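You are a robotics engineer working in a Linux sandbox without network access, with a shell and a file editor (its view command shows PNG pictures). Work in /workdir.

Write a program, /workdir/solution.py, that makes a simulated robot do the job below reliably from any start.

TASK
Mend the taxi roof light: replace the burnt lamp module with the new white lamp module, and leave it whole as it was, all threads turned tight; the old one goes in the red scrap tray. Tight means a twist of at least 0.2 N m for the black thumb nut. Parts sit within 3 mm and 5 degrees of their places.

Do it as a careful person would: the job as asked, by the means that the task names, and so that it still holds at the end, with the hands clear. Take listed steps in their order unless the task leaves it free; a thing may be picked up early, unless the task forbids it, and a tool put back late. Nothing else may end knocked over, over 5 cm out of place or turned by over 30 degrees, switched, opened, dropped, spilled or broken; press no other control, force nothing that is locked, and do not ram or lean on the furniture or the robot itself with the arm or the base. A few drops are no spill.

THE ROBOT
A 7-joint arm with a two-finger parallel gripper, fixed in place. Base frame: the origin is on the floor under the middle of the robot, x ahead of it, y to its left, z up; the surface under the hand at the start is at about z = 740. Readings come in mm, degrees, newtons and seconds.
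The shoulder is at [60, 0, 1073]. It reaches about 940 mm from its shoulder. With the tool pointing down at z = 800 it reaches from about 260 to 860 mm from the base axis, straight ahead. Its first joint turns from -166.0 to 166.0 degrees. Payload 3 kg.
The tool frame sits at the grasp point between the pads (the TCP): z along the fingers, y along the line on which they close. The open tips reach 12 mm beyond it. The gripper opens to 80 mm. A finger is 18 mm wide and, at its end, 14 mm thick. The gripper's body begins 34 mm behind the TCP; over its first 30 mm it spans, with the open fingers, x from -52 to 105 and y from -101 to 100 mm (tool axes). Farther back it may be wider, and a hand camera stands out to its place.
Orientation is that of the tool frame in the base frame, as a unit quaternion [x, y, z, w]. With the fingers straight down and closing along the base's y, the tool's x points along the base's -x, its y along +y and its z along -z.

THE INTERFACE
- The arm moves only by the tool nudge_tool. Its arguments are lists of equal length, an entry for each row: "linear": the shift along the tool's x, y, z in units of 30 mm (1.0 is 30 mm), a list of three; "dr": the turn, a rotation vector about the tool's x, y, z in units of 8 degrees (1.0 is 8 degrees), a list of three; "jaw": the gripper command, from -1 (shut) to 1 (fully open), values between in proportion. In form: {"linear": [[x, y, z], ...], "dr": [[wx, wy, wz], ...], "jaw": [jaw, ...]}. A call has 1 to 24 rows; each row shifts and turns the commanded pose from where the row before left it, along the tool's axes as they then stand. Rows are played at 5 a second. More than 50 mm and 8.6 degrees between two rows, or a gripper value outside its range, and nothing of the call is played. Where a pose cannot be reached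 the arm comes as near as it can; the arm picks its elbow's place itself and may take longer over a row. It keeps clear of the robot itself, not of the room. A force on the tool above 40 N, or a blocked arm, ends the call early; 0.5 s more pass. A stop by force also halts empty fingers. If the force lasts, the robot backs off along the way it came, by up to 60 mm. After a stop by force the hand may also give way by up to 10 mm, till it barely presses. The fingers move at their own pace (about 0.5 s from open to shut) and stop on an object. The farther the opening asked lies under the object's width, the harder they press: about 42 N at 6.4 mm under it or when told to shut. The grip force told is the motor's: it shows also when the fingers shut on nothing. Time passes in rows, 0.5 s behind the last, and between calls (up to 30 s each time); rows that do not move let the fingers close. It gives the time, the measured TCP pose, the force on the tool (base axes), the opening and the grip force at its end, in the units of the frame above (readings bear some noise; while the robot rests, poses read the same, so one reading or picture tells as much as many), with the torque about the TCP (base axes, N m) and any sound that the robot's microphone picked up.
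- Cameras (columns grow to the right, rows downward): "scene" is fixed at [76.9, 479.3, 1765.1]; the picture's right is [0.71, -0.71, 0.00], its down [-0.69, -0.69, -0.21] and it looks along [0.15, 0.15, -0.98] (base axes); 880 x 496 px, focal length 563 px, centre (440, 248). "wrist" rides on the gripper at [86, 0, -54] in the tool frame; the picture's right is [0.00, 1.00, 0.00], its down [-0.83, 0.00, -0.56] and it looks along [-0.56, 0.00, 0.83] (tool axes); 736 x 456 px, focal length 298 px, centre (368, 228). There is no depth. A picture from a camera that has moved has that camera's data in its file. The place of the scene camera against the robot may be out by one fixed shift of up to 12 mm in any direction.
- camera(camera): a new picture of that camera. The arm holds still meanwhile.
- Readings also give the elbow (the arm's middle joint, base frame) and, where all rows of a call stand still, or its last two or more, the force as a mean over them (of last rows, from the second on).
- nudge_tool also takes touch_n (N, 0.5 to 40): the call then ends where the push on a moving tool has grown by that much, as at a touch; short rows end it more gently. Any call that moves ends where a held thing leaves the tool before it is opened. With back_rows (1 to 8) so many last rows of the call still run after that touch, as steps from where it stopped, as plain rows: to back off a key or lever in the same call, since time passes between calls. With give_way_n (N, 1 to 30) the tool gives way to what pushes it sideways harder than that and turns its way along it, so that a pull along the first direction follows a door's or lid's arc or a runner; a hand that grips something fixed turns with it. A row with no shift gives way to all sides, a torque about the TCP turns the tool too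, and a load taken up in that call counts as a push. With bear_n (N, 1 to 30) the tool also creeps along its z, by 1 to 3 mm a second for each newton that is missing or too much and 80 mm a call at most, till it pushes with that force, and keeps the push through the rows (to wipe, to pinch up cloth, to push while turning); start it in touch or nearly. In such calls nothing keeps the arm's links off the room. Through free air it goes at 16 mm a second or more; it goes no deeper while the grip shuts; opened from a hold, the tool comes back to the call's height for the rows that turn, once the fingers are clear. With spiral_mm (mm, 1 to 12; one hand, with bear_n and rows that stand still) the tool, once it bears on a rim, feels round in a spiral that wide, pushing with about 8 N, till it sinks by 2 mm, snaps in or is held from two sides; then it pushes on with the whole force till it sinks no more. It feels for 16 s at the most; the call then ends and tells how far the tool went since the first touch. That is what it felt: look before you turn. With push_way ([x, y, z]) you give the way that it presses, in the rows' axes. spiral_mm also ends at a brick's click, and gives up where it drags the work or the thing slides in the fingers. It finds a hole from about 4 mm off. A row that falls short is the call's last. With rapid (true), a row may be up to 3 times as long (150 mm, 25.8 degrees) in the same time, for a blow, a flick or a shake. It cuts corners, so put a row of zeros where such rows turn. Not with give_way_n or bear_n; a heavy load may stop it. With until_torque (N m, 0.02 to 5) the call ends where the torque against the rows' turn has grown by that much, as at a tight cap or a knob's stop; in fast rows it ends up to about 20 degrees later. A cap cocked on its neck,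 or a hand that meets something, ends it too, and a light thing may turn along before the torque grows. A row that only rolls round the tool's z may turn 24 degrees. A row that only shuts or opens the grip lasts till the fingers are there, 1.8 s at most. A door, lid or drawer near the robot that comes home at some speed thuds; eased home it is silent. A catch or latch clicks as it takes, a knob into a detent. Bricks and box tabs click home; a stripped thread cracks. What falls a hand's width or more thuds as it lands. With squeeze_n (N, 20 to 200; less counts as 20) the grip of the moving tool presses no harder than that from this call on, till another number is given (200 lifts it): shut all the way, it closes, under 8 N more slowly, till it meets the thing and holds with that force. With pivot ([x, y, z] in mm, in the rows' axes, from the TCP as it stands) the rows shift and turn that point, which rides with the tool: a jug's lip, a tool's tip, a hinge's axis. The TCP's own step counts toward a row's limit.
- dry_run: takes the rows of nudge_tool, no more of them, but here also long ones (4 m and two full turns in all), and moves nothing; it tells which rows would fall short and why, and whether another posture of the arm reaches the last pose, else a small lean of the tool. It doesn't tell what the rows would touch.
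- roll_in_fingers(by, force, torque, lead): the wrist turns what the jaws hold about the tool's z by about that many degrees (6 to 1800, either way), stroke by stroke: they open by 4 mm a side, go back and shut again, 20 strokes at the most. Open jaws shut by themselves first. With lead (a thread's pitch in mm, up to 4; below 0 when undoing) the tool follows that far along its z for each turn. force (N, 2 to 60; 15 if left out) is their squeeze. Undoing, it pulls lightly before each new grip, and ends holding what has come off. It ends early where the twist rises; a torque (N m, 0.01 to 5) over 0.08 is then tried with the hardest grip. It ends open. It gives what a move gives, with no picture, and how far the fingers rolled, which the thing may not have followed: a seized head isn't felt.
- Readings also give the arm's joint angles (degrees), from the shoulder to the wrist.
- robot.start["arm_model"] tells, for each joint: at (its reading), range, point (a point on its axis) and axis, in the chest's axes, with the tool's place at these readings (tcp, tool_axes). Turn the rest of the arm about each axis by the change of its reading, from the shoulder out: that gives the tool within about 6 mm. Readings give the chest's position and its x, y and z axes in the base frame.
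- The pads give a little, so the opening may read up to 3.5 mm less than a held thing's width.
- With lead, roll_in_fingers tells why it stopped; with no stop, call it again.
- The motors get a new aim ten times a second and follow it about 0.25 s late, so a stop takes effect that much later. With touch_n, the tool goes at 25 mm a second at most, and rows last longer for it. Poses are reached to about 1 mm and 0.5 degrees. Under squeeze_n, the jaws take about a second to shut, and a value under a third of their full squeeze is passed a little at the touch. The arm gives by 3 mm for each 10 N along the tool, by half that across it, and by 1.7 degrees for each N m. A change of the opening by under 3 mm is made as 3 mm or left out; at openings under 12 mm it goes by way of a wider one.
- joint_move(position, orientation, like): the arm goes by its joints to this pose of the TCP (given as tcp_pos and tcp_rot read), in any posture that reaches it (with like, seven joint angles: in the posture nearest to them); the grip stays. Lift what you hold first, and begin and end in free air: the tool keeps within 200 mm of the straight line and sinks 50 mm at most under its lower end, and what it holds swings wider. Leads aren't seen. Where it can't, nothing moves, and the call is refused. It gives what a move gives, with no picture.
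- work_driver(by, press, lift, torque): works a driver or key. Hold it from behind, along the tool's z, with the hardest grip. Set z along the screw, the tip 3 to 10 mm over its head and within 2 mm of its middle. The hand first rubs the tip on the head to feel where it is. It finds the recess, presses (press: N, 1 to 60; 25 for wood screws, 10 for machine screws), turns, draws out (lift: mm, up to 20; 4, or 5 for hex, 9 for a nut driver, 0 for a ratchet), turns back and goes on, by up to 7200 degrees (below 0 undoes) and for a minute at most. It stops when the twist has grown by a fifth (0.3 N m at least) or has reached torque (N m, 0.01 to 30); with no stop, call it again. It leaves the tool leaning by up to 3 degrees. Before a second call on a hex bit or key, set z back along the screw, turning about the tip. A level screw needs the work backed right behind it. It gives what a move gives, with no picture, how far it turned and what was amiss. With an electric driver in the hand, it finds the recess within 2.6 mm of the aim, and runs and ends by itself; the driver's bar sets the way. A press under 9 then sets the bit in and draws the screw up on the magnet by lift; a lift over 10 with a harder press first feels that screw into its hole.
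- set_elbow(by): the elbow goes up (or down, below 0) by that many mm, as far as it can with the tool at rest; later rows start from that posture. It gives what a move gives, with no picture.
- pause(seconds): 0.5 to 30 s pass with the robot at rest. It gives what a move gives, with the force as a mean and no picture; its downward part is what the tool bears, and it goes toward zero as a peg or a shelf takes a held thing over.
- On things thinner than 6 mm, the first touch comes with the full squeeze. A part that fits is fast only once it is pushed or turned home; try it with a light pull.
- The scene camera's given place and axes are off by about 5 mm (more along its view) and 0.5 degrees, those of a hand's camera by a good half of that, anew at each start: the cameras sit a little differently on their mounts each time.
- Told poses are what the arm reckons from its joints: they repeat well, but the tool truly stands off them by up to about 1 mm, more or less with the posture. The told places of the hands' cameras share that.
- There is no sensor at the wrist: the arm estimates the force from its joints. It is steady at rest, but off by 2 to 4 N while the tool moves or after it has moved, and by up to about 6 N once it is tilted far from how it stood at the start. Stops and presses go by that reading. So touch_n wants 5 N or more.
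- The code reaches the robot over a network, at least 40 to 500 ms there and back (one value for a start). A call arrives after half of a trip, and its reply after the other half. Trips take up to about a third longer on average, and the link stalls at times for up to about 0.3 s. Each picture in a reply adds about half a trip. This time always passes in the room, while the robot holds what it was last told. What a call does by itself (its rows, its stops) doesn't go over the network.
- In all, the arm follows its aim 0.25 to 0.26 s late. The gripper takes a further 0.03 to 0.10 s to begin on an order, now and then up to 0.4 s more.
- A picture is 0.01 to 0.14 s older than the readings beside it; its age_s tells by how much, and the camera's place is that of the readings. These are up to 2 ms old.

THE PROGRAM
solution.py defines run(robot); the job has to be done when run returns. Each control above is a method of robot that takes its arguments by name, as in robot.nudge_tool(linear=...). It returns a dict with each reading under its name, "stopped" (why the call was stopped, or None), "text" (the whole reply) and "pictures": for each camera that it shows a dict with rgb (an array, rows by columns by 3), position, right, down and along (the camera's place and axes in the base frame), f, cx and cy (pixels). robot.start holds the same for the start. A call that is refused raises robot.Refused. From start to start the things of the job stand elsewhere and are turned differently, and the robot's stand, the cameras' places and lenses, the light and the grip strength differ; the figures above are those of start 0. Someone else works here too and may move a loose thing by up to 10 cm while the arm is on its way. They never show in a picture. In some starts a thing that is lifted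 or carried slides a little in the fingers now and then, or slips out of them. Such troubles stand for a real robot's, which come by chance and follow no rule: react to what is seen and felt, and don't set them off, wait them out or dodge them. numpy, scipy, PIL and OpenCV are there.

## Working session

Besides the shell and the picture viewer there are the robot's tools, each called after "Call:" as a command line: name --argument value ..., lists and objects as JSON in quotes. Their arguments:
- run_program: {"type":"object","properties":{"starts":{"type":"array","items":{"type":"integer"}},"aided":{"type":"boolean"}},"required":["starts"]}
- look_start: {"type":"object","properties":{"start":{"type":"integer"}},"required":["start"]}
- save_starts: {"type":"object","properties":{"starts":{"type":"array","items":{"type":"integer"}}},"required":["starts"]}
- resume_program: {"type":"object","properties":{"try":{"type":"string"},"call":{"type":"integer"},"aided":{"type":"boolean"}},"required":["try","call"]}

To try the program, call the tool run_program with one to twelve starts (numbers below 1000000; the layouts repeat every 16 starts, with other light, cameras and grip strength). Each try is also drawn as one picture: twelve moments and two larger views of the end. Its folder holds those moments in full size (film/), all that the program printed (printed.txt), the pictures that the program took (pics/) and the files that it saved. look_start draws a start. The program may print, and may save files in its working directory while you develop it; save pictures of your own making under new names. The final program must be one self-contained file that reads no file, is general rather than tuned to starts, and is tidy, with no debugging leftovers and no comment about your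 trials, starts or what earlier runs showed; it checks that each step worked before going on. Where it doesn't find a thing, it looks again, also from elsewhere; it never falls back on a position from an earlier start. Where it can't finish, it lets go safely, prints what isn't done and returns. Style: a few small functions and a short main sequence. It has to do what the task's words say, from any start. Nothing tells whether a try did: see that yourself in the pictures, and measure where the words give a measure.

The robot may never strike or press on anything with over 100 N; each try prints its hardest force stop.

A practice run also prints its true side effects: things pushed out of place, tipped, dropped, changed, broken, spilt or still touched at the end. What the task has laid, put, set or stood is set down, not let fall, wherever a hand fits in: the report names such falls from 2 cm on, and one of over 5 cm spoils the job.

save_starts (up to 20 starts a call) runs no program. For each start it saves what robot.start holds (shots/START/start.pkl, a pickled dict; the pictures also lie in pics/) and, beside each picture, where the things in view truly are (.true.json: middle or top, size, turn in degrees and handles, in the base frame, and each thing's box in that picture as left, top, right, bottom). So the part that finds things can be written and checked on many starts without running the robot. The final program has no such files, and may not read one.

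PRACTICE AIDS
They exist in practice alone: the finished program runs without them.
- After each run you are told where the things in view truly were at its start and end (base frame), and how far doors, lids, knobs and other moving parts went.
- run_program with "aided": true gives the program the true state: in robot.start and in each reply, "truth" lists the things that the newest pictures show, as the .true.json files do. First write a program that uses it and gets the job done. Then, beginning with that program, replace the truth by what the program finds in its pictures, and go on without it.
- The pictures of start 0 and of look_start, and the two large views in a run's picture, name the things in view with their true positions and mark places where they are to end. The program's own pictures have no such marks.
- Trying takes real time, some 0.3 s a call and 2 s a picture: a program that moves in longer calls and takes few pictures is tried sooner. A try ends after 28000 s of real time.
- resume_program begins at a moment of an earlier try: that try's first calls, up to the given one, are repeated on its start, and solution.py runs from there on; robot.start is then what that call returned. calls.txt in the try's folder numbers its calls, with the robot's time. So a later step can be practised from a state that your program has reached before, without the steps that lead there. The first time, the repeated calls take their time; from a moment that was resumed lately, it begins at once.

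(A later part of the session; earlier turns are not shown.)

```bash
cd /workdir/dev; ls; cat mk.sh; cat x7.py; cat p4.py
```

```text
a.py
a1.py
a2.py
a3.py
a4.py
a5.py
a5b.py
a6.py
a7.py
a7b.py
a8.py
a9.py
b1.py
b2.py
b3.py
b4.py
b5.py
b6.py
b7.py
b8.py
b9.py
col.py
dbg.py
e1.py
e10.py
e11.py
e12.py
e2.py
e3.py
e4.py
e5.py
e6.py
e7.py
e8.py
e9.py
ed.py
final.py
g1.py
g2.py
geo.py
go.sh
lay.py
lib0.py
m.png
mk.sh
mkres.py
mont.py
mp.py
o1.txt
o2.txt
ortho.py
p1.py
p3.py
p4.py
p5.py
p6.py
rb3.py
res.py
res0.pkl
res4.pkl
run.py
s1.py
s2.py
sc0.png
sc1.png
sc2.png
sc3.png
sh7.py
t1.py
t2.py
t3.py
vt.py
wr0.png
wr1.png
wr2.png
wr3.png
x1.py
x2.py
x3.py
x4.py
x5.py
x6.py
x7.py
cd /workdir/dev; cat p1.py p3.py p4.py p5.py p6.py > final.py
if [ "$1" = final ]; then cp final.py ../solution.py; else cat final.py dbg.py $1 > ../solution.py; fi
python3 -m py_compile ../solution.py; wc -l final.py
def _run(robot):
    b=Bench(robot); a=b.arm; az=azimuth(place_of(a.at))
    J=lambda s:print(s,np.round(a.reading['joint angles']),six(a.at).round()[:4],np.round(a.reading['elbow']),'out of reach' in a.reading['text'])
    print(np.round(robot.start['pictures']['scene']['position']))
    a.move(tool_pose((-128,351,1109),180)); J('there')
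    for _ in range(3):
        a.reading=robot.set_elbow(by=-30); J('down')
    a.reading=robot.set_elbow(by=30); J('up')
    a.move(high_pose(87)); J('high')


# ---------------------------------------------------------------- moving

SHOULDER = np.array([60.0, 0.0, 1073.0])
WRIST_MIDDLE, WRIST_RANGE = 225.0, 164.0      # tool yaw, counted from the arm's direction


def azimuth(point):
    return np.degrees(np.arctan2(point[1] - SHOULDER[1], point[0] - SHOULDER[0]))


def wrist_turn(tool):
    """How far the last joint stands from the middle of its range."""
    return wrap(yaw_of(tool) - azimuth(place_of(tool)) - WRIST_MIDDLE)


def side_lean(tool):
    """The sine of the tool's lean along the line on which the jaws close."""
    return -tool[2, 1]


def inward_lean(tool):
    """The sine of the angle by which the fingers point back at the robot."""
    return -tool[:3, 2] @ pose(yaw=azimuth(place_of(tool)))[:3, 0]


def turn_left(tool):
    """How much farther the wrist could surely turn at this pose of the tool."""
    return WRIST_RANGE - abs(wrist_turn(tool)) - 50 * abs(side_lean(tool))


def reach_left(tool):
    """How much farther the arm could stretch at this pose of the tool."""
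    x, y, z = local(tool, SHOULDER)
    return 719.0 - np.hypot(z + 207.0, np.hypot(x, y) - 88.0)


def nearer(tool, by):
    """The tool's pose, drawn toward the robot."""
    return shifted(tool, *-by * pose(yaw=azimuth(place_of(tool)))[:2, 0])


def high_pose(direction, distance=0.0):
    """The hand high up, its camera on the robot's side."""
    return pose(*SHOULDER, direction) @ tool_pose((np.clip(distance, 420, 760), 0, -20), 180)


def route(start, goal, step):
    """Poses along the straight line as far as the arm reaches, turning the way that keeps the wrist off its stops."""
    def numbers(tool):
        _, pitch, roll = Rotation.from_matrix(tool[:3, :3]).as_euler("ZYX", degrees=True)
        return np.array([*place_of(tool), azimuth(place_of(tool)) + WRIST_MIDDLE + wrist_turn(tool), pitch, roll % 360])

    a, b = numbers(start), numbers(goal)
    count = int(max(np.linalg.norm((b - a)[:3]) / step, abs(b - a)[3:].sum() / 8)) + 1
    first, *between, last = (pose(*row) for row in np.linspace(a, b, count + 1))
    return [first, *(nearer(tool, 1.2 * max(3 - reach_left(tool), 0)) for tool in between), last]


class Arm:
    def __init__(self, robot):
        self.robot, self.reading = robot, robot.start
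        self.aim, self.opening = self.at, 80.0
        self.gripped, self.sounds = 0.0, ""

    @property
    def at(self):
        tool = pose(*self.reading["tcp_pos"])
        tool[:3, :3] = Rotation.from_quat(self.reading["tcp_rot"]).as_matrix()
        return tool

    @property
    def width(self):
        return self.reading["gripper_width"]

    @property
    def holding(self):
        return self.opening == 0 and self.width > 10

    def play(self, rows, **options):
        """Play rows of (step in the tool frame, opening). False if they were stopped."""
        for first in range(0, len(rows), 24):
            steps, openings = zip(*rows[first:first + 24])
            self.reading = self.robot.nudge_tool(linear=[(place_of(step) / 30).tolist() for step in steps],
                                                 dr=[(turn_of(step) / 8).tolist() for step in steps],
                                                 jaw=[opening / 40 - 1 for opening in openings], **options)
            self.opening = openings[-1]
            self.sounds += str(self.reading.get("heard", ""))
            if self.reading["stopped"] or "out of reach" in self.reading["text"]:
                return False
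        return True

    def move(self, goal, step=35.0, trust=1.0, **options):
        """Go straight to a pose. With less trust in the reading, less of the last move's scatter is passed on."""
        poses = route(trust * self.at + (1 - trust) * self.aim, goal, step)
        self.aim = goal
        return self.play([(relative(a, b), self.opening) for a, b in zip(poses, poses[1:])], **options)

    def rise(self, by, step=10.0, **options):
        return self.move(shifted(self.at, z=by), step, **options)

    def settle(self, goal, within=0.25):
        """Take out what the joints' friction has left of the way to a nearby goal."""
        for _ in range(5):
            if max(apart(self.at, goal)) > within:
                self.move(goal, 5)

    @property
    def twist(self):
        """How far the upper arm or the forearm is rolled out of the usual posture."""
        return max(abs(self.reading["joint angles"][k]) for k in (2, 4))

    def unwind(self, direction):
        """Go by the joints to the usual posture, high over the table, if there is a way."""
        for distance in (420, 500, 580):
            tool = high_pose(direction, distance)
            with contextlib.suppress(self.robot.Refused):
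                self.reading = self.robot.joint_move(position=place_of(tool).tolist(),
                                                     orientation=Rotation.from_matrix(tool[:3, :3]).as_quat().tolist(),
                                                     like=[float(direction), -20, 0, 140, 0, 58, 0])
                return

    def jaws(self, opening, squeeze=200):
        self.play([(np.eye(4), opening)], squeeze_n=squeeze)
        self.gripped = self.width
```

```bash
cd /workdir/dev; cat p5.py; cat s2.py; cat dbg.py
```

```text
# ---------------------------------------------------------------- the bench and what is on it

CEILING = TABLE + 180                         # the hand is over everything at this height
SLIDE = 2.8                                   # jaws that close by this much are losing their hold
CELL = 5.0                                    # the table is mapped in square cells
CELLS = np.stack(np.meshgrid(*[np.arange(-1200, 1200, CELL)] * 2, [TABLE], indexing="ij"), axis=-1)[:, :, 0]


class Part:
    """A thing of the job. It lies by itself, or rides on a holder: the light's base or the arm."""

    def __init__(self, name, shape, colour, period=180, grip_height=0.0, width=0.0):
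        self.name, self.shape, self.colour, self.period = name, shape, colour, period
        self.grip, self.width = tool_pose((0, 0, grip_height), 0), width
        self.grip_period = 360 if shape is HOOD else period
        self.holder = self.offset = None
        self.tried = []                       # since it fell: its tilt at each grip, and the line the jaws closed on

    @property
    def at(self):
        return self.holder.at @ self.offset if self.holder else self.offset

    def put(self, at, holder=None):
        self.holder, self.offset = holder, relative(holder.at, at) if holder else at


class Table:
    """Where the table is bare, and how far it is to other things that lie or stand on it."""

    def __init__(self, wrist_views, scene_views, parts):
        bare = np.zeros(CELLS.shape[:2], bool)
        for view in wrist_views:
            steep = np.linalg.norm(CELLS - place_of(view.camera), axis=-1) < 2.2 * (view.camera[2, 3] - TABLE)
            bare |= steep & view.sample(large_patches(view.colours["table"], 0.1), CELLS)
        bare = large_patches(bare, 1)
        outline = cv2.convexHull(np.argwhere(bare)[:, ::-1].astype(np.int32))
        top = cv2.fillConvexPoly(np.zeros(bare.shape), outline, 1) > 0
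        for part in parts:
            bare |= top & (abs(local(part.at, CELLS)) < part.shape.corners.max(axis=0) + 35).all(axis=-1)
        other = ndimage.binary_opening(ndimage.binary_erosion(top, iterations=3) & ~bare)
        white = np.all([view.sample(view.colours["white"], CELLS) for view in scene_views], axis=0)
        sheets = ndimage.binary_opening(ndimage.binary_closing(white & other, iterations=6), np.ones((7, 7)))
        leaflets = ndimage.binary_dilation(sheets, iterations=8, mask=other)
        self.gaps = [CELL * ndimage.distance_transform_edt(free) for free in (bare, ~other, ~leaflets)]

    def gaps_at(self, points):
        cells = np.round((points - CELLS[0, 0])[:, :2] / CELL).astype(int).clip(0, len(CELLS) - 1)
        return [gaps[tuple(cells.T)] for gaps in self.gaps]

    def support(self, points):
        """How much bare table there is around all of the points."""
        return self.gaps_at(points)[0].min()

    def clearance(self, points):
        _, low, tall = self.gaps_at(points)
        heights = points[:, 2] - TABLE
        return min(np.maximum(low, heights - 35).min(), (tall + 0.2 * heights * (tall > 0)).min())


def easiest(options, strains, slack=0.0):
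    """The option whose strains add up to the least, then those within `slack` of it."""
    rated, limit = [], np.inf
    for option in options:
        total = 0.0
        for strain in strains(option):
            total += max(strain, 0.0)
            if total >= limit:
                break
        else:
            rated.append((total, option))
            limit = min(limit, total + slack)
    if not rated:
        raise Trouble("it is out of the arm's reach")
    return [option for total, option in sorted(rated, key=lambda pair: pair[0]) if total <= limit]


def hand_points(tool, opening):
    fingers = [shape.cloud + (0, side * opening / 2, 0) for side, shape in FINGERS.items()]
    return apply(tool, np.vstack([HAND, *fingers]))


class Bench:
    def __init__(self, robot):
        self.robot, self.arm = robot, Arm(robot)
        self.mount = np.eye(4)
        self.table = None
        self.base = Part("light's base", BASE, "dark")
        self.hood = Part("hood", HOOD, "yellow", grip_height=51, width=46)
        self.nuts = [Part("thumb nut", NUT, "dark", period=36, grip_height=17, width=26.5) for _ in STUDS]
        self.new = Part("new module", MODULE, "white", grip_height=16, width=17.5)
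        self.old = Part("burnt module", MODULE, "dark", grip_height=16, width=17.5)
        self.tray = Part("scrap tray", TRAY, "red")
        self.light = [self.base, self.hood, *self.nuts]
        self.seats = {self.hood: pose(z=DECK), **{nut: pose(x, 0, DECK + TAB) for nut, x in zip(self.nuts, STUDS)}}
        self.home = None
        self.astray = []                      # parts that have to be looked for and set right

    @property
    def parts(self):
        return [part for part in (*self.light, self.new, self.old, self.tray) if part.offset is not None]

    @property
    def held(self):
        return next((part for part in self.parts if part.holder is self.arm), None)

    def riders(self, part):
        return [rider for rider in self.light if rider.holder is part]

    def seat(self, part):
        return self.base.at @ self.seats[part]

    def view(self, camera="wrist"):
        screens = {part: (part.shape, part.at) for part in self.parts}
        for side, shape in FINGERS.items():
            screens[side] = shape, self.arm.at @ pose(y=side * (self.arm.width / 2 - 2))
        picture = self.robot.camera(camera=camera)["pictures"][camera]
        return View(picture, self.mount if camera == "wrist" else np.eye(4), screens)

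    def clearance(self, points, apart_from=()):
        gaps = [part.shape.distance(part.at, points) for part in self.parts
                if part not in apart_from and part.holder is not self.arm]
        return min([*gaps, self.table.clearance(points) if self.table else np.inf])

    def strains(self, tool, opening, apart_from=(), spare_reach=40.0):
        """By how much a pose of the tool falls short of easy reach and of room around the hand."""
        for margin, wanted in ((reach_left(tool), spare_reach), (turn_left(tool), 15)):
            yield wanted - margin if margin > 3 else np.inf
        yield 300 * (inward_lean(tool) - 0.5)
        points = hand_points(tool, opening)
        yield 20 * (TABLE + 5 - points[:len(HAND), 2].min())
        yield 20 * (TABLE + 1.5 - points[:, 2].min())
        gap = self.clearance(points, apart_from)
        yield max(5 * (12 - gap), 100 * (4 - gap))

    def travel(self, goal):
        """Go to a pose in free air, at the lowest height that clears everything on the way."""
        arm, held = self.arm, self.held
        load = apply(held.offset, held.shape.cloud) if held else np.empty((0, 3))
        for z in np.arange(min(max(arm.at[2, 3], goal[2, 3]), CEILING), CEILING + 3, 3):
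            ends = [shifted(end, z=max(z - end[2, 3], 0)) for end in (arm.at, goal)]
            swept = [np.vstack([hand_points(tool, arm.width), apply(tool, load)]) for tool in route(*ends, 15)]
            if self.clearance(np.vstack(swept)) > 11:
                break
        care = {"touch_n": 11} if held is self.hood else {}
        for stop in (*ends, goal):
            arrived = max(apart(arm.at, stop)) < 2 or arm.move(stop, 14 if held else 35, **care)
            self.check_grip()
            if not arrived and arm.twist > (20 if arm.at[2, 3] > CEILING else 150):
                arm.unwind(azimuth(place_of(goal)))
            if not arrived and (arm.reading["stopped"] or stop is not ends[0]):
                raise Trouble("the arm was stopped on its way")

    def check_grip(self):
        """Make sure that a carried part is still held. The hood tapers, so the jaws tell how far it has slid down."""
        arm, held = self.arm, self.held
        if held and not arm.holding:
            raise Trouble(f"the {held.name} slipped out of the fingers")
        if held and arm.width < arm.gripped - SLIDE:
            held.put(shifted(held.at, z=4 * (arm.width - arm.gripped) * (held is self.hood)), arm)
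            arm.gripped = arm.width
            raise Trouble(f"the {held.name} slid down in the fingers")

    def view_from(self, tool):
        """Look with the hand's camera from there, or from higher up and nearer if need be."""
        options = [shifted(nearer(tool, back), z=up) for back in range(0, 300, 10) for up in (0, 15, 35)]
        self.travel(easiest(options, lambda option: self.strains(option, self.arm.width, spare_reach=15))[0])
        return self.view()

    def overview(self, direction, distance=0.0):
        """Look with both cameras, the hand high up."""
        return [self.view_from(high_pose(direction, distance)), self.view("scene")]

    def overview_of(self, point, turn=0.0, back=0.0):
        return self.overview(azimuth(point) + turn, np.linalg.norm((point - SHOULDER)[:2]) - back)


# ---------------------------------------------------------------- finding and measuring

def spot(bench, part, views, foot=TABLE):
    """The best sighting of a part that is near its last place and is no other part; None if there is none."""
    others = [other for other in bench.parts if part not in (other, other.holder)]
    seen = [(score, at) for view in views for score, at in sightings(view, part, foot)
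            if (part.offset is None or apart(part.at, at)[0] < 160)
            and all(other.shape.distance(other.at, apply(at, [part.shape.middle])) > 6 for other in others)]
    score, at = max(seen, key=lambda sighting: sighting[0], default=(0, None))
    if score < 0.45:
        return None
    return at if part.offset is None else aligned(at, yaw_of(part.at), part.period)


def search(bench, part, around, views=(), foot=TABLE):
    """Find a part in the given views, or else by looking around."""
    at = spot(bench, part, views, foot)
    for turn, back in ((0, 130), (0, 0), (-15, 0), (15, 0), (30, 200), (-30, 200)):
        if at is None:
            at = spot(bench, part, bench.overview_of(around, turn, back), foot)
    if at is None:
        raise Trouble(f"the {part.name} is nowhere to be seen")
    return at


def find_light(bench, around, views=()):
    """Find the closed light by its hood. The base's x axis is taken the way that suits the wrist."""
    hood = search(bench, bench.hood, around, views, TABLE + DECK)
    yaw = azimuth(place_of(hood)) + WRIST_MIDDLE if bench.base.offset is None else yaw_of(bench.base.at)
    bench.base.put(aligned(shifted(hood, z=-DECK), yaw, 180))


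def calibrate(bench):
    """Find how the hand's camera really sits, by looking at the light from all round."""
    base = bench.base
    end = min((place_of(nut.at) for nut in bench.nuts), key=lambda point: np.linalg.norm(point - SHOULDER))
    views = [bench.view_from(tool_pose(end + (0, 0, height), azimuth(end) + WRIST_MIDDLE + turn))
             for turn, height in ((-45, 200), (-110, 110), (20, 110), (90, 110))] + close_views(bench, base)
    at, share = fit(base, base.at, views, LYING, (24, 16, 10, 6, 4, 3, 2, 2), bench.riders(base), (3, 3, 4, 0.4, 0.4, 0.4))
    if share < 0.8:
        raise Trouble("the light could not be measured")
    base.put(at)
    bench.mount = relative(views[0].told, views[0].camera)


def survey(bench):
    scene = bench.view("scene")
    middle = scene.at_height(scene.centre, TABLE)
    if bench.arm.twist > 20:
        bench.arm.unwind(azimuth(middle))
    views = [view for turn in (20, -25) for view in bench.overview(azimuth(middle) + turn)]
    find_light(bench, middle, views)
    for part in bench.light[1:]:
        part.put(bench.seat(part), bench.base)
    middle = place_of(bench.base.at)
    views += bench.overview_of(middle)
    find_light(bench, middle, views[::2])
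    for part in (bench.tray, bench.new):
        part.put(search(bench, part, middle, views))
    bench.table = Table(views[::2], views[1:4:2], bench.parts)
    calibrate(bench)
    bench.home = bench.base.at


def close_views(bench, part, yaw=0.0):
    """Look at both ends of a long part, or from right above a small one."""
    if part in (bench.base, bench.hood):
        return [bench.view_from(part.at @ tool_pose((x, 0, 150), 0)) for x in (-160, 110)]
    return [bench.view_from(tool_pose(place_of(part.at) + (0, 0, 110 if part is bench.tray else 85), yaw))]


def measure(bench, part, yaw=0.0):
    """Take a close look at a part on the table; find it again if it has been moved."""
    around = [pose(*point) for point in circle(12, 0, sides=6)[1:]]
    part.put(on_table(part.at))
    for _ in range(3):
        views = close_views(bench, part, yaw)
        at, share = best_fit(part, views, LYING, around, bench.riders(part))
        if share > (0.5 if part is bench.tray else 0.7):
            part.put(at)
            return views
        if bench.hood.holder is part:
            find_light(bench, place_of(part.at))
        else:
            part.put(search(bench, part, place_of(part.at), views))
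    raise Trouble(f"the {part.name} could not be measured")


def confirm(bench, part, view):
    """Make sure that the part is still about where it was. Returns its pose as this view has it."""
    at, share = fit(part, part.at, [view], (3, 3, 1, 3, 0, 0), riders=bench.riders(part))
    if share < 0.4 or max(apart(at, part.at)) > 5:
        raise Trouble(f"the {part.name} is no longer where it was")
    return at


def review(bench):
    """See whether the loose things still lie where they were. The scene camera is the less exact one."""
    wrist, scene = bench.overview_of(place_of(bench.base.at))
    for part in bench.parts:
        if part.holder is None and part not in (bench.base, *bench.astray):
            at, doubt = spot(bench, part, [wrist]), 6
            if at is None:
                at, doubt = spot(bench, part, [scene]), 28
            if at is not None and apart(at, part.at)[0] > doubt:
                part.put(at)
import pickle,glob,sys,numpy as np
from scipy.spatial.transform import Rotation as R
np.set_printoptions(precision=0,suppress=True,linewidth=200)
m=pickle.load(open('/workdir/shots/1/start.pkl','rb'))['arm_model']
def fk(q):
    P=np.array(m['point']+[m['tcp']],float); A=np.array(m['axis'],float)
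    for i in range(len(q)):
        r=R.from_rotvec(A[i]*np.radians(q[i]-m['at'][i])); P[i+1:]=r.apply(P[i+1:]-P[i])+P[i]
        if i<6: A[i+1:]=r.apply(A[i+1:])
    return P+(0,0,1073)
if __name__=='__main__':
  for q in [[26,-73,58,138,55,97],[14,-85,53,132,59,113],[0,-94,44,126,63,129],[-7,-93,39,120,62,134],[16,-88,65,139,69,105],[1,-95,59,130,73,117],[9,-88,67,132,73,106],[58,-46,49,139,34,77],[52,-38,66,140,39,63],[23,-58,70,118,53,91],[21,-50,87,118,52,75]]:
    P=fk(q); print(q,P[2],P[3],P[4],P[-1])
  for d in glob.glob('/workdir/shots/*'):
    s=pickle.load(open(d+'/start.pkl','rb')); q=s['joint angles']
    if abs(q[2])>8 or q[0]>80: P=fk(q); print(d[15:],np.array(q),P[2],P[3],P[4],P[-1])


# ======== development harness (not part of the final file)
import pickle as _pk, time as _tm, traceback as _tb
np.set_printoptions(precision=2,suppress=True,linewidth=250)
_L=open('log.txt','w'); _S={'n':0,'clock':0,'pic':0,'truth':[],'depth':0}
def six(T): return np.r_[T[:3,3],Rotation.from_matrix(T[:3,:3]).as_euler('ZYX',degrees=True)]
def _log(*a): print(f"{_S['n']:4d} {_S['clock']:6.1f}",' '*_S['depth'],*a,file=_L,flush=True)
class _R:
    def __init__(s,r): s.r=r; s.start=r.start; s.Refused=r.Refused
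    def __getattr__(s,name):
        def call(**kw):
            _S['n']+=1; o=getattr(s.r,name)(**kw); _S['clock']=o.get('clock',_S['clock'])
            if name=='camera':
                _S['pic']+=1; _S['truth']=[t for t in o.get('truth',[]) if 'centre' in t]
            ex={k:v for k,v in o.items() if (k in('stopped','heard','fingers rolled') or 'reach' in k or 'touch' in k or 'lef' in k) and v}
            if ex or name=='roll_in_fingers': _log('  *',name,ex,o.get('tcp_pos'),'F',o.get('ft_force'),'w',o.get('gripper_width'))
            if name=='nudge_tool' and len(kw['jaw'])==1 and kw['jaw'][0]==-1 and abs(kw['dr'][0][2]-STROKE/40)<1e-6: _S.setdefault('tw',[]).append((o['wrist_torque'][2],o['gripper_width']))
            elif _S.get('tw'): _log('  twist',*(' '.join(map(str,c))+' |' for c in zip(*_S.pop('tw'))))
            return o
        return call
def _short(x):
    if isinstance(x,Part): return x.name
    if isinstance(x,np.ndarray) and x.shape==(4,4): return str(six(x))
    if isinstance(x,(float,np.floating)): return f'{x:.2f}'
    if isinstance(x,(int,bool,str,np.bool_)): return str(x)
    return ''
def _trace(name):
    f=globals()[name]
    def g(*a,**k):
        _log(name,*[_short(x) for x in a[1:]]); _S['depth']+=1; t=_tm.process_time()
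        try: r=f(*a,**k)
        except Exception as e:
            if not hasattr(e,'seen'): e.seen=1; _log('!!',name,repr(e),'w',a[0].arm.width)
            raise
        finally: _S['depth']-=1
        if _short(r) or name in('shut','press_home','lift'):
            o=a[0].arm.reading; _log(' =',name,_short(r),o['tcp_pos'],'F',o['ft_force'],'w',o['gripper_width'],o['grip_force'],f'cpu{_tm.process_time()-t:.0f}')
        return r
    g.__name__=name; globals()[name]=g
for _n in 'make_room recover find_fallen take_fallen insert firm_stroke survey calibrate search measure review pick shut lift check_hold lower release free_spot park working_place slide_light bring_light_near return_light spin comes_off remove_nut tighten refit_nut remove_hood refit_hood find_burnt scrap_burnt press_home fit_new let_go withdraw inspect pull_out recover_fallen'.split():
    if _n in globals(): _trace(_n)
_fit=fit
_TN={"light's base":'base','hood':'hood','thumb nut':'nut','new module':'white','burnt module':'burnt','scrap tray':'tray'}
def fit(part,guess,views,freedom,searches=(8,5,3,2),*a,**k):
    at,q=_fit(part,guess,views,freedom,searches,*a,**k)
    if searches!=(4,3,2) and not freedom[5]:
        c=apply(at,part.shape.middle); T=[t for t in _S['truth'] if _TN[part.name] in t['name']]; e=''
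        if T: t=min(T,key=lambda t:np.linalg.norm(t['centre']-c)); e=f"truth-est {(t['centre']-c).round(1)} {wrap(t['yaw']-yaw_of(at),part.period):.1f} tilt {t['tilt']}"
        _log(' fit',part.name,f'{q:.2f}','d',six(relative(guess,at)),'v',[getattr(v,'k',0) for v in views],e)
        _F.append((_S['n'],part.name,at,[getattr(v,'k',0) for v in views]))
    return at,q
_V={};_F=[]
_view=Bench.view
def _v(self,camera='wrist'):
    v=_view(self,camera); v.k=_S['n']
    _V[v.k]=dict(cam=v.camera,f=v.focal,c=v.centre,kind=camera,pic=_S['pic'],truth=_S['truth'],tool=self.arm.at,screens=[(getattr(p,'name',p),s[1]) for p,s in v.screens.items()]); return v
Bench.view=_v
_run=run
def run(robot):
    try: _run(_R(robot))
    finally:
        _pk.dump((_V,_F),open('views.pkl','wb')); _log('cpu',_tm.process_time())
if 'confirm' in globals():
    _confirm=confirm
    def confirm(bench,part,view):
        _log('confirm',part.name)
        return _confirm(bench,part,view)

_ff=find_fallen
def find_fallen(bench,part):
    g=part.at
    try: _ff(bench,part)
    finally:
        c=apply(part.at,part.shape.middle); ks=list(_V)[-6:]; T=[t for k in ks for t in _V[k]['truth'] if _TN[part.name] in t['name']]
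        t=min(T,key=lambda t:np.linalg.norm(t['centre']-c),default=None); _F.append((_S['n'],'fallen '+part.name,g,ks))
        _log(' FALLEN',part.name,c.round(),'tilt',round(tilt_of(part.at)),'truth',t and ((t['centre']-c).round(),t['tilt']))
```

```bash
cd /workdir; ls runs | tail -30; for d in runs/03[0-6]_start{108,274}; do echo == $d; cat $d/printed.txt 2>/dev/null | cut -c1-260 | head -14; done
```

```text
027_start101
027_start102
027_start103
027_start104
027_start105
027_start106
027_start107
027_start108
027_start109
027_start110
027_start111
032_start108
032_start202
032_start235
032_start255
032_start258
032_start274
032_start287
032_start332
032_start363
033_start108
033_start274
034_start108
034_start274
035_start108
035_start274
036_start108
036_start274
037_start235
037_start252
== runs/032_start108
unwound [ 56. -48.  50. 139.  36.  79.  87.] [-128.  351. 1109. -180.] 0.0
unwound [ 26. -73.  58. 138.  55.  97.  32.] [ -62.  372. 1091. -152.] 3.0
survey: the arm was stopped on its way
unwound [ 14. -85.  53. 132.  59. 113.  26.] [ -62.  373. 1131. -152.] 6.4
unwound [ 14. -85.  53. 132.  59. 113.  26.] [ -62.  373. 1131. -152.] 8.0
survey: the arm was stopped on its way
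unwound [ -0. -94.  44. 126.  63. 129.  18.] [ -62.  372. 1171. -152.] 11.1
unwound [ -0. -94.  44. 126.  63. 129.  17.] [ -59.  373. 1169. -151.] 12.7
survey: the arm was stopped on its way
unwound [ -7. -93.  39. 119.  62. 135.  15.] [ -60.  374. 1209. -151.] 15.6
unwound [ -7. -93.  40. 120.  62. 134.  14.] [ -58.  374. 1207. -151.] 17.1
survey: the arm was stopped on its way
unwound [ -7. -93.  39. 120.  62. 134.  14.] [ -58.  374. 1208. -151.] 19.3
unwound [ -7. -93.  39. 120.  62. 134.  14.] [ -58.  374. 1208. -151.] 20.8
== runs/033_start108
start [ 56. -48.  50. 139.  36.  79.  87.] [-128.  351. 1109. -180.] [-104.0, -127.9, 1324.9] False
it found no way there; nothing moved
elbow [ 58. -46.  49. 139.  34.  77.  89.] [-128.  351. 1109. -180.] [-92.3, -127.1, 1333.0] True
clock: 1.1
tcp_pos: [-128.4, 351.2, 1108.6]
tcp_rot: [-0.001, 1.0, 0.0, 0.0]
ft_force: [1.3, 1.4, 0.2]
wrist_torque: [-0.14, 0.19, 0.0]
gripper_width: 80.1
grip_force: 0.0
joint angles: [58.4, -45.6, 49.0, 138.9, 33.6, 77.4, 88.9]
elbow: [-92.3, -127.1, 1333.0]
out of reach, approached as far as the
out [ 23. -58.  70. 118.  53.  91.  79.] [-180.  448. 1109. -180.] [-203.9, -27.0, 1263.2] False
== runs/034_start108
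== runs/035_start108
[  63.  491. 1757.]
same it found no way there; nothing moved
out it found no way there; nothing moved
out2 it found no way there; nothing moved
down it found no way there; nothing moved
back it found no way there; nothing moved
fwd it found no way there; nothing moved
goal it found no way there; nothing moved
far it found no way there; nothing moved
any it found no way there; nothing moved
high [ 26. -73.  58. 139.  55.  97.  32.] [ -61.  372. 1091. -152.] [-232.0, -62.9, 1205.9] True
== runs/036_start108
out [ 25. -56.  81. 129.  58.  76.  50.] [-176.  440. 1000. -152.] [-205.  -35. 1260.] False
out [ 14. -57.  88. 117.  59.  78.  52.] [-204.  494. 1000. -152.] [-215.   17. 1248.] False
out [  3. -64.  90. 103.  65.  84.  53.] [-234.  547. 1000. -152.] [-228.   67. 1211.] False
out [ -5. -78.  83.  92.  77.  96.  53.] [-252.  581. 1001. -152.] [-239.  106. 1150.] True
out [ -4. -78.  83.  92.  78.  96.  53.] [-253.  581. 1001. -152.] [-239.  106. 1150.] True
elbow [ -5. -78.  83.  92.  78.  96.  53.] [-253.  581. 1001. -152.] [-239.  106. 1150.] True
unw [ -5. -78.  83.  92.  78.  96.  53.] [-253.  581. 1001. -152.] [-239.  106. 1150.] True
arc [ -5. -78.  83.  92.  77.  96.  53.] [-252.  582. 1001. -152.] [-239.  106. 1150.] True
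elbow [ -5. -78.  83.  92.  77.  96.  53.] [-252.  582. 1001. -152.] [-239.  106. 1150.] True
arc [ -5. -78.  83.  92.  77.  96.  53.] [-252.  582. 1001. -152.] [-239.  106. 1150.] True
elbow [ -5. -78.  83.  92.  77.  96.  53.] [-252.  582. 1001. -152.] [-239.  106. 1150.] True
arc [ -5. -78.  83.  92.  77.  96.  53.] [-252.  582. 1001. -152.] [-239.  106. 1150.] True
elbow [ -5. -78.  83.  92.  77.  96.  53.] [-252.  582. 1001. -152.] [-239.  106. 1150.] True
arc [ -6. -83.  79.  94.  82. 101.  51.] [-230.  586. 1004. -152.] [-241.  115. 1128.] True
== runs/032_start274
unwound [ 52. -38.  66. 140.  39.  63.  93.] [-177.  371. 1020.  180.] 0.0
unwound [ 16. -88.  65. 139.  69. 105.   4.] [ -57.  397. 1038. -130.] 4.1
survey: the arm was stopped on its way
unwound [ 16. -88.  65. 139.  69. 105.   4.] [ -58.  397. 1038. -130.] 6.3
unwound [ 16. -88.  65. 139.  69. 105.   4.] [ -58.  397. 1038. -130.] 7.8
survey: the arm was stopped on its way
unwound [ 16. -88.  65. 139.  69. 105.   4.] [ -58.  397. 1038. -130.] 10.0
unwound [ 16. -88.  65. 139.  69. 105.   4.] [ -58.  397. 1038. -130.] 11.5
survey: the arm was stopped on its way
unwound [ 16. -88.  65. 139.  69. 105.   4.] [ -58.  397. 1038. -130.] 13.6
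unwound [ 16. -88.  65. 139.  69. 105.   4.] [ -58.  397. 1038. -130.] 15.2
survey: the arm was stopped on its way
unwound [ 16. -88.  65. 139.  69. 105.   4.] [ -58.  397. 1038. -130.] 17.4
unwound [ 16. -88.  65. 139.  69. 105.   4.] [ -58.  397. 1038. -130.] 18.9
== runs/033_start274
start [ 52. -38.  66. 140.  39.  63.  93.] [-177.  371. 1020.  180.] [-102.1, -86.0, 1343.0] False
it found no way there; nothing moved
elbow [ 52. -38.  66. 140.  39.  63.  93.] [-177.  371. 1020.  180.] [-102.1, -86.0, 1343.0] True
clock: 1.0
tcp_pos: [-176.9, 370.6, 1019.8]
tcp_rot: [0.0, 1.0, 0.0, 0.0]
ft_force: [0.0, -0.1, 0.0]
wrist_torque: [0.01, 0.0, 0.01]
gripper_width: 80.0
grip_force: 0.0
joint angles: [52.1, -37.8, 66.2, 140.5, 38.9, 63.1, 92.9]
elbow: [-102.1, -86.0, 1343.0]
out of reach, approached as far as the ar
out [ 21. -50.  87. 118.  52.  75.  87.] [-236.  464. 1019. -180.] [-192.9, -9.9, 1278.9] False
== runs/034_start274
== runs/035_start274
[  19.  381. 1783.]
same it found no way there; nothing moved
out it found no way there; nothing moved
out2 it found no way there; nothing moved
down it found no way there; nothing moved
back [ 37. -58.  82. 120.  59.  81.  97.] [-327.  370. 1020.  180.] [-200.0, -90.9, 1248.1] False
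fwd it found no way there; nothing moved
goal it found no way there; nothing moved
far it found no way there; nothing moved
any it found no way there; nothing moved
high [ 24. -99.  65. 124.  83. 115. 118.] [-268.  377. 1025.  142.] [-261.3, -60.9, 1060.0] True
== runs/036_start274
out [ 31. -48.  82. 129.  52.  70.  54.] [-210.  421.  999. -147.] [-177.  -47. 1293.] False
out [ 19. -49.  91. 117.  53.  72.  55.] [-241.  472. 1000. -147.] [-194.    1. 1278.] False
out [  7. -51.  99. 104.  53.  75.  58.] [-274.  522. 1000. -147.] [-202.   51. 1261.] False
out [ -4. -74.  88.  87.  74.  93.  56.] [-308.  573. 1000. -148.] [-236.  102. 1164.] False
out [ -4. -74.  88.  87.  74.  93.  56.] [-307.  573. 1000. -148.] [-237.  101. 1164.] True
elbow [ -4. -74.  88.  87.  74.  93.  56.] [-306.  573. 1000. -148.] [-237.  102. 1164.] True
unw [ -4. -74.  88.  87.  74.  93.  56.] [-306.  573. 1000. -148.] [-237.  102. 1164.] True
arc [ -8. -86.  75.  86.  88. 105.  49.] [-279.  587. 1012. -144.] [-239.  124. 1115.] True
elbow [ -8. -86.  75.  86.  88. 105.  49.] [-280.  587. 1012. -144.] [-239.  124. 1115.] True
arc [ -8. -86.  75.  86.  88. 105.  49.] [-280.  587. 1012. -144.] [-239.  124. 1115.] True
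elbow [ -8. -86.  75.  86.  88. 105.  49.] [-280.  587. 1012. -144.] [-239.  124. 1115.] True
arc [ -8. -86.  75.  86.  88. 105.  49.] [-280.  587. 1012. -144.] [-239.  124. 1115.] True
elbow [ -8. -86.  75.  86.  88. 105.  49.] [-280.  587. 1012. -144.] [-239.  124. 1115.] True
arc [ -8. -86.  75.  86.  88. 105.  49.] [-278.  587. 1012. -144.] [-239.  124. 1115.] True
```

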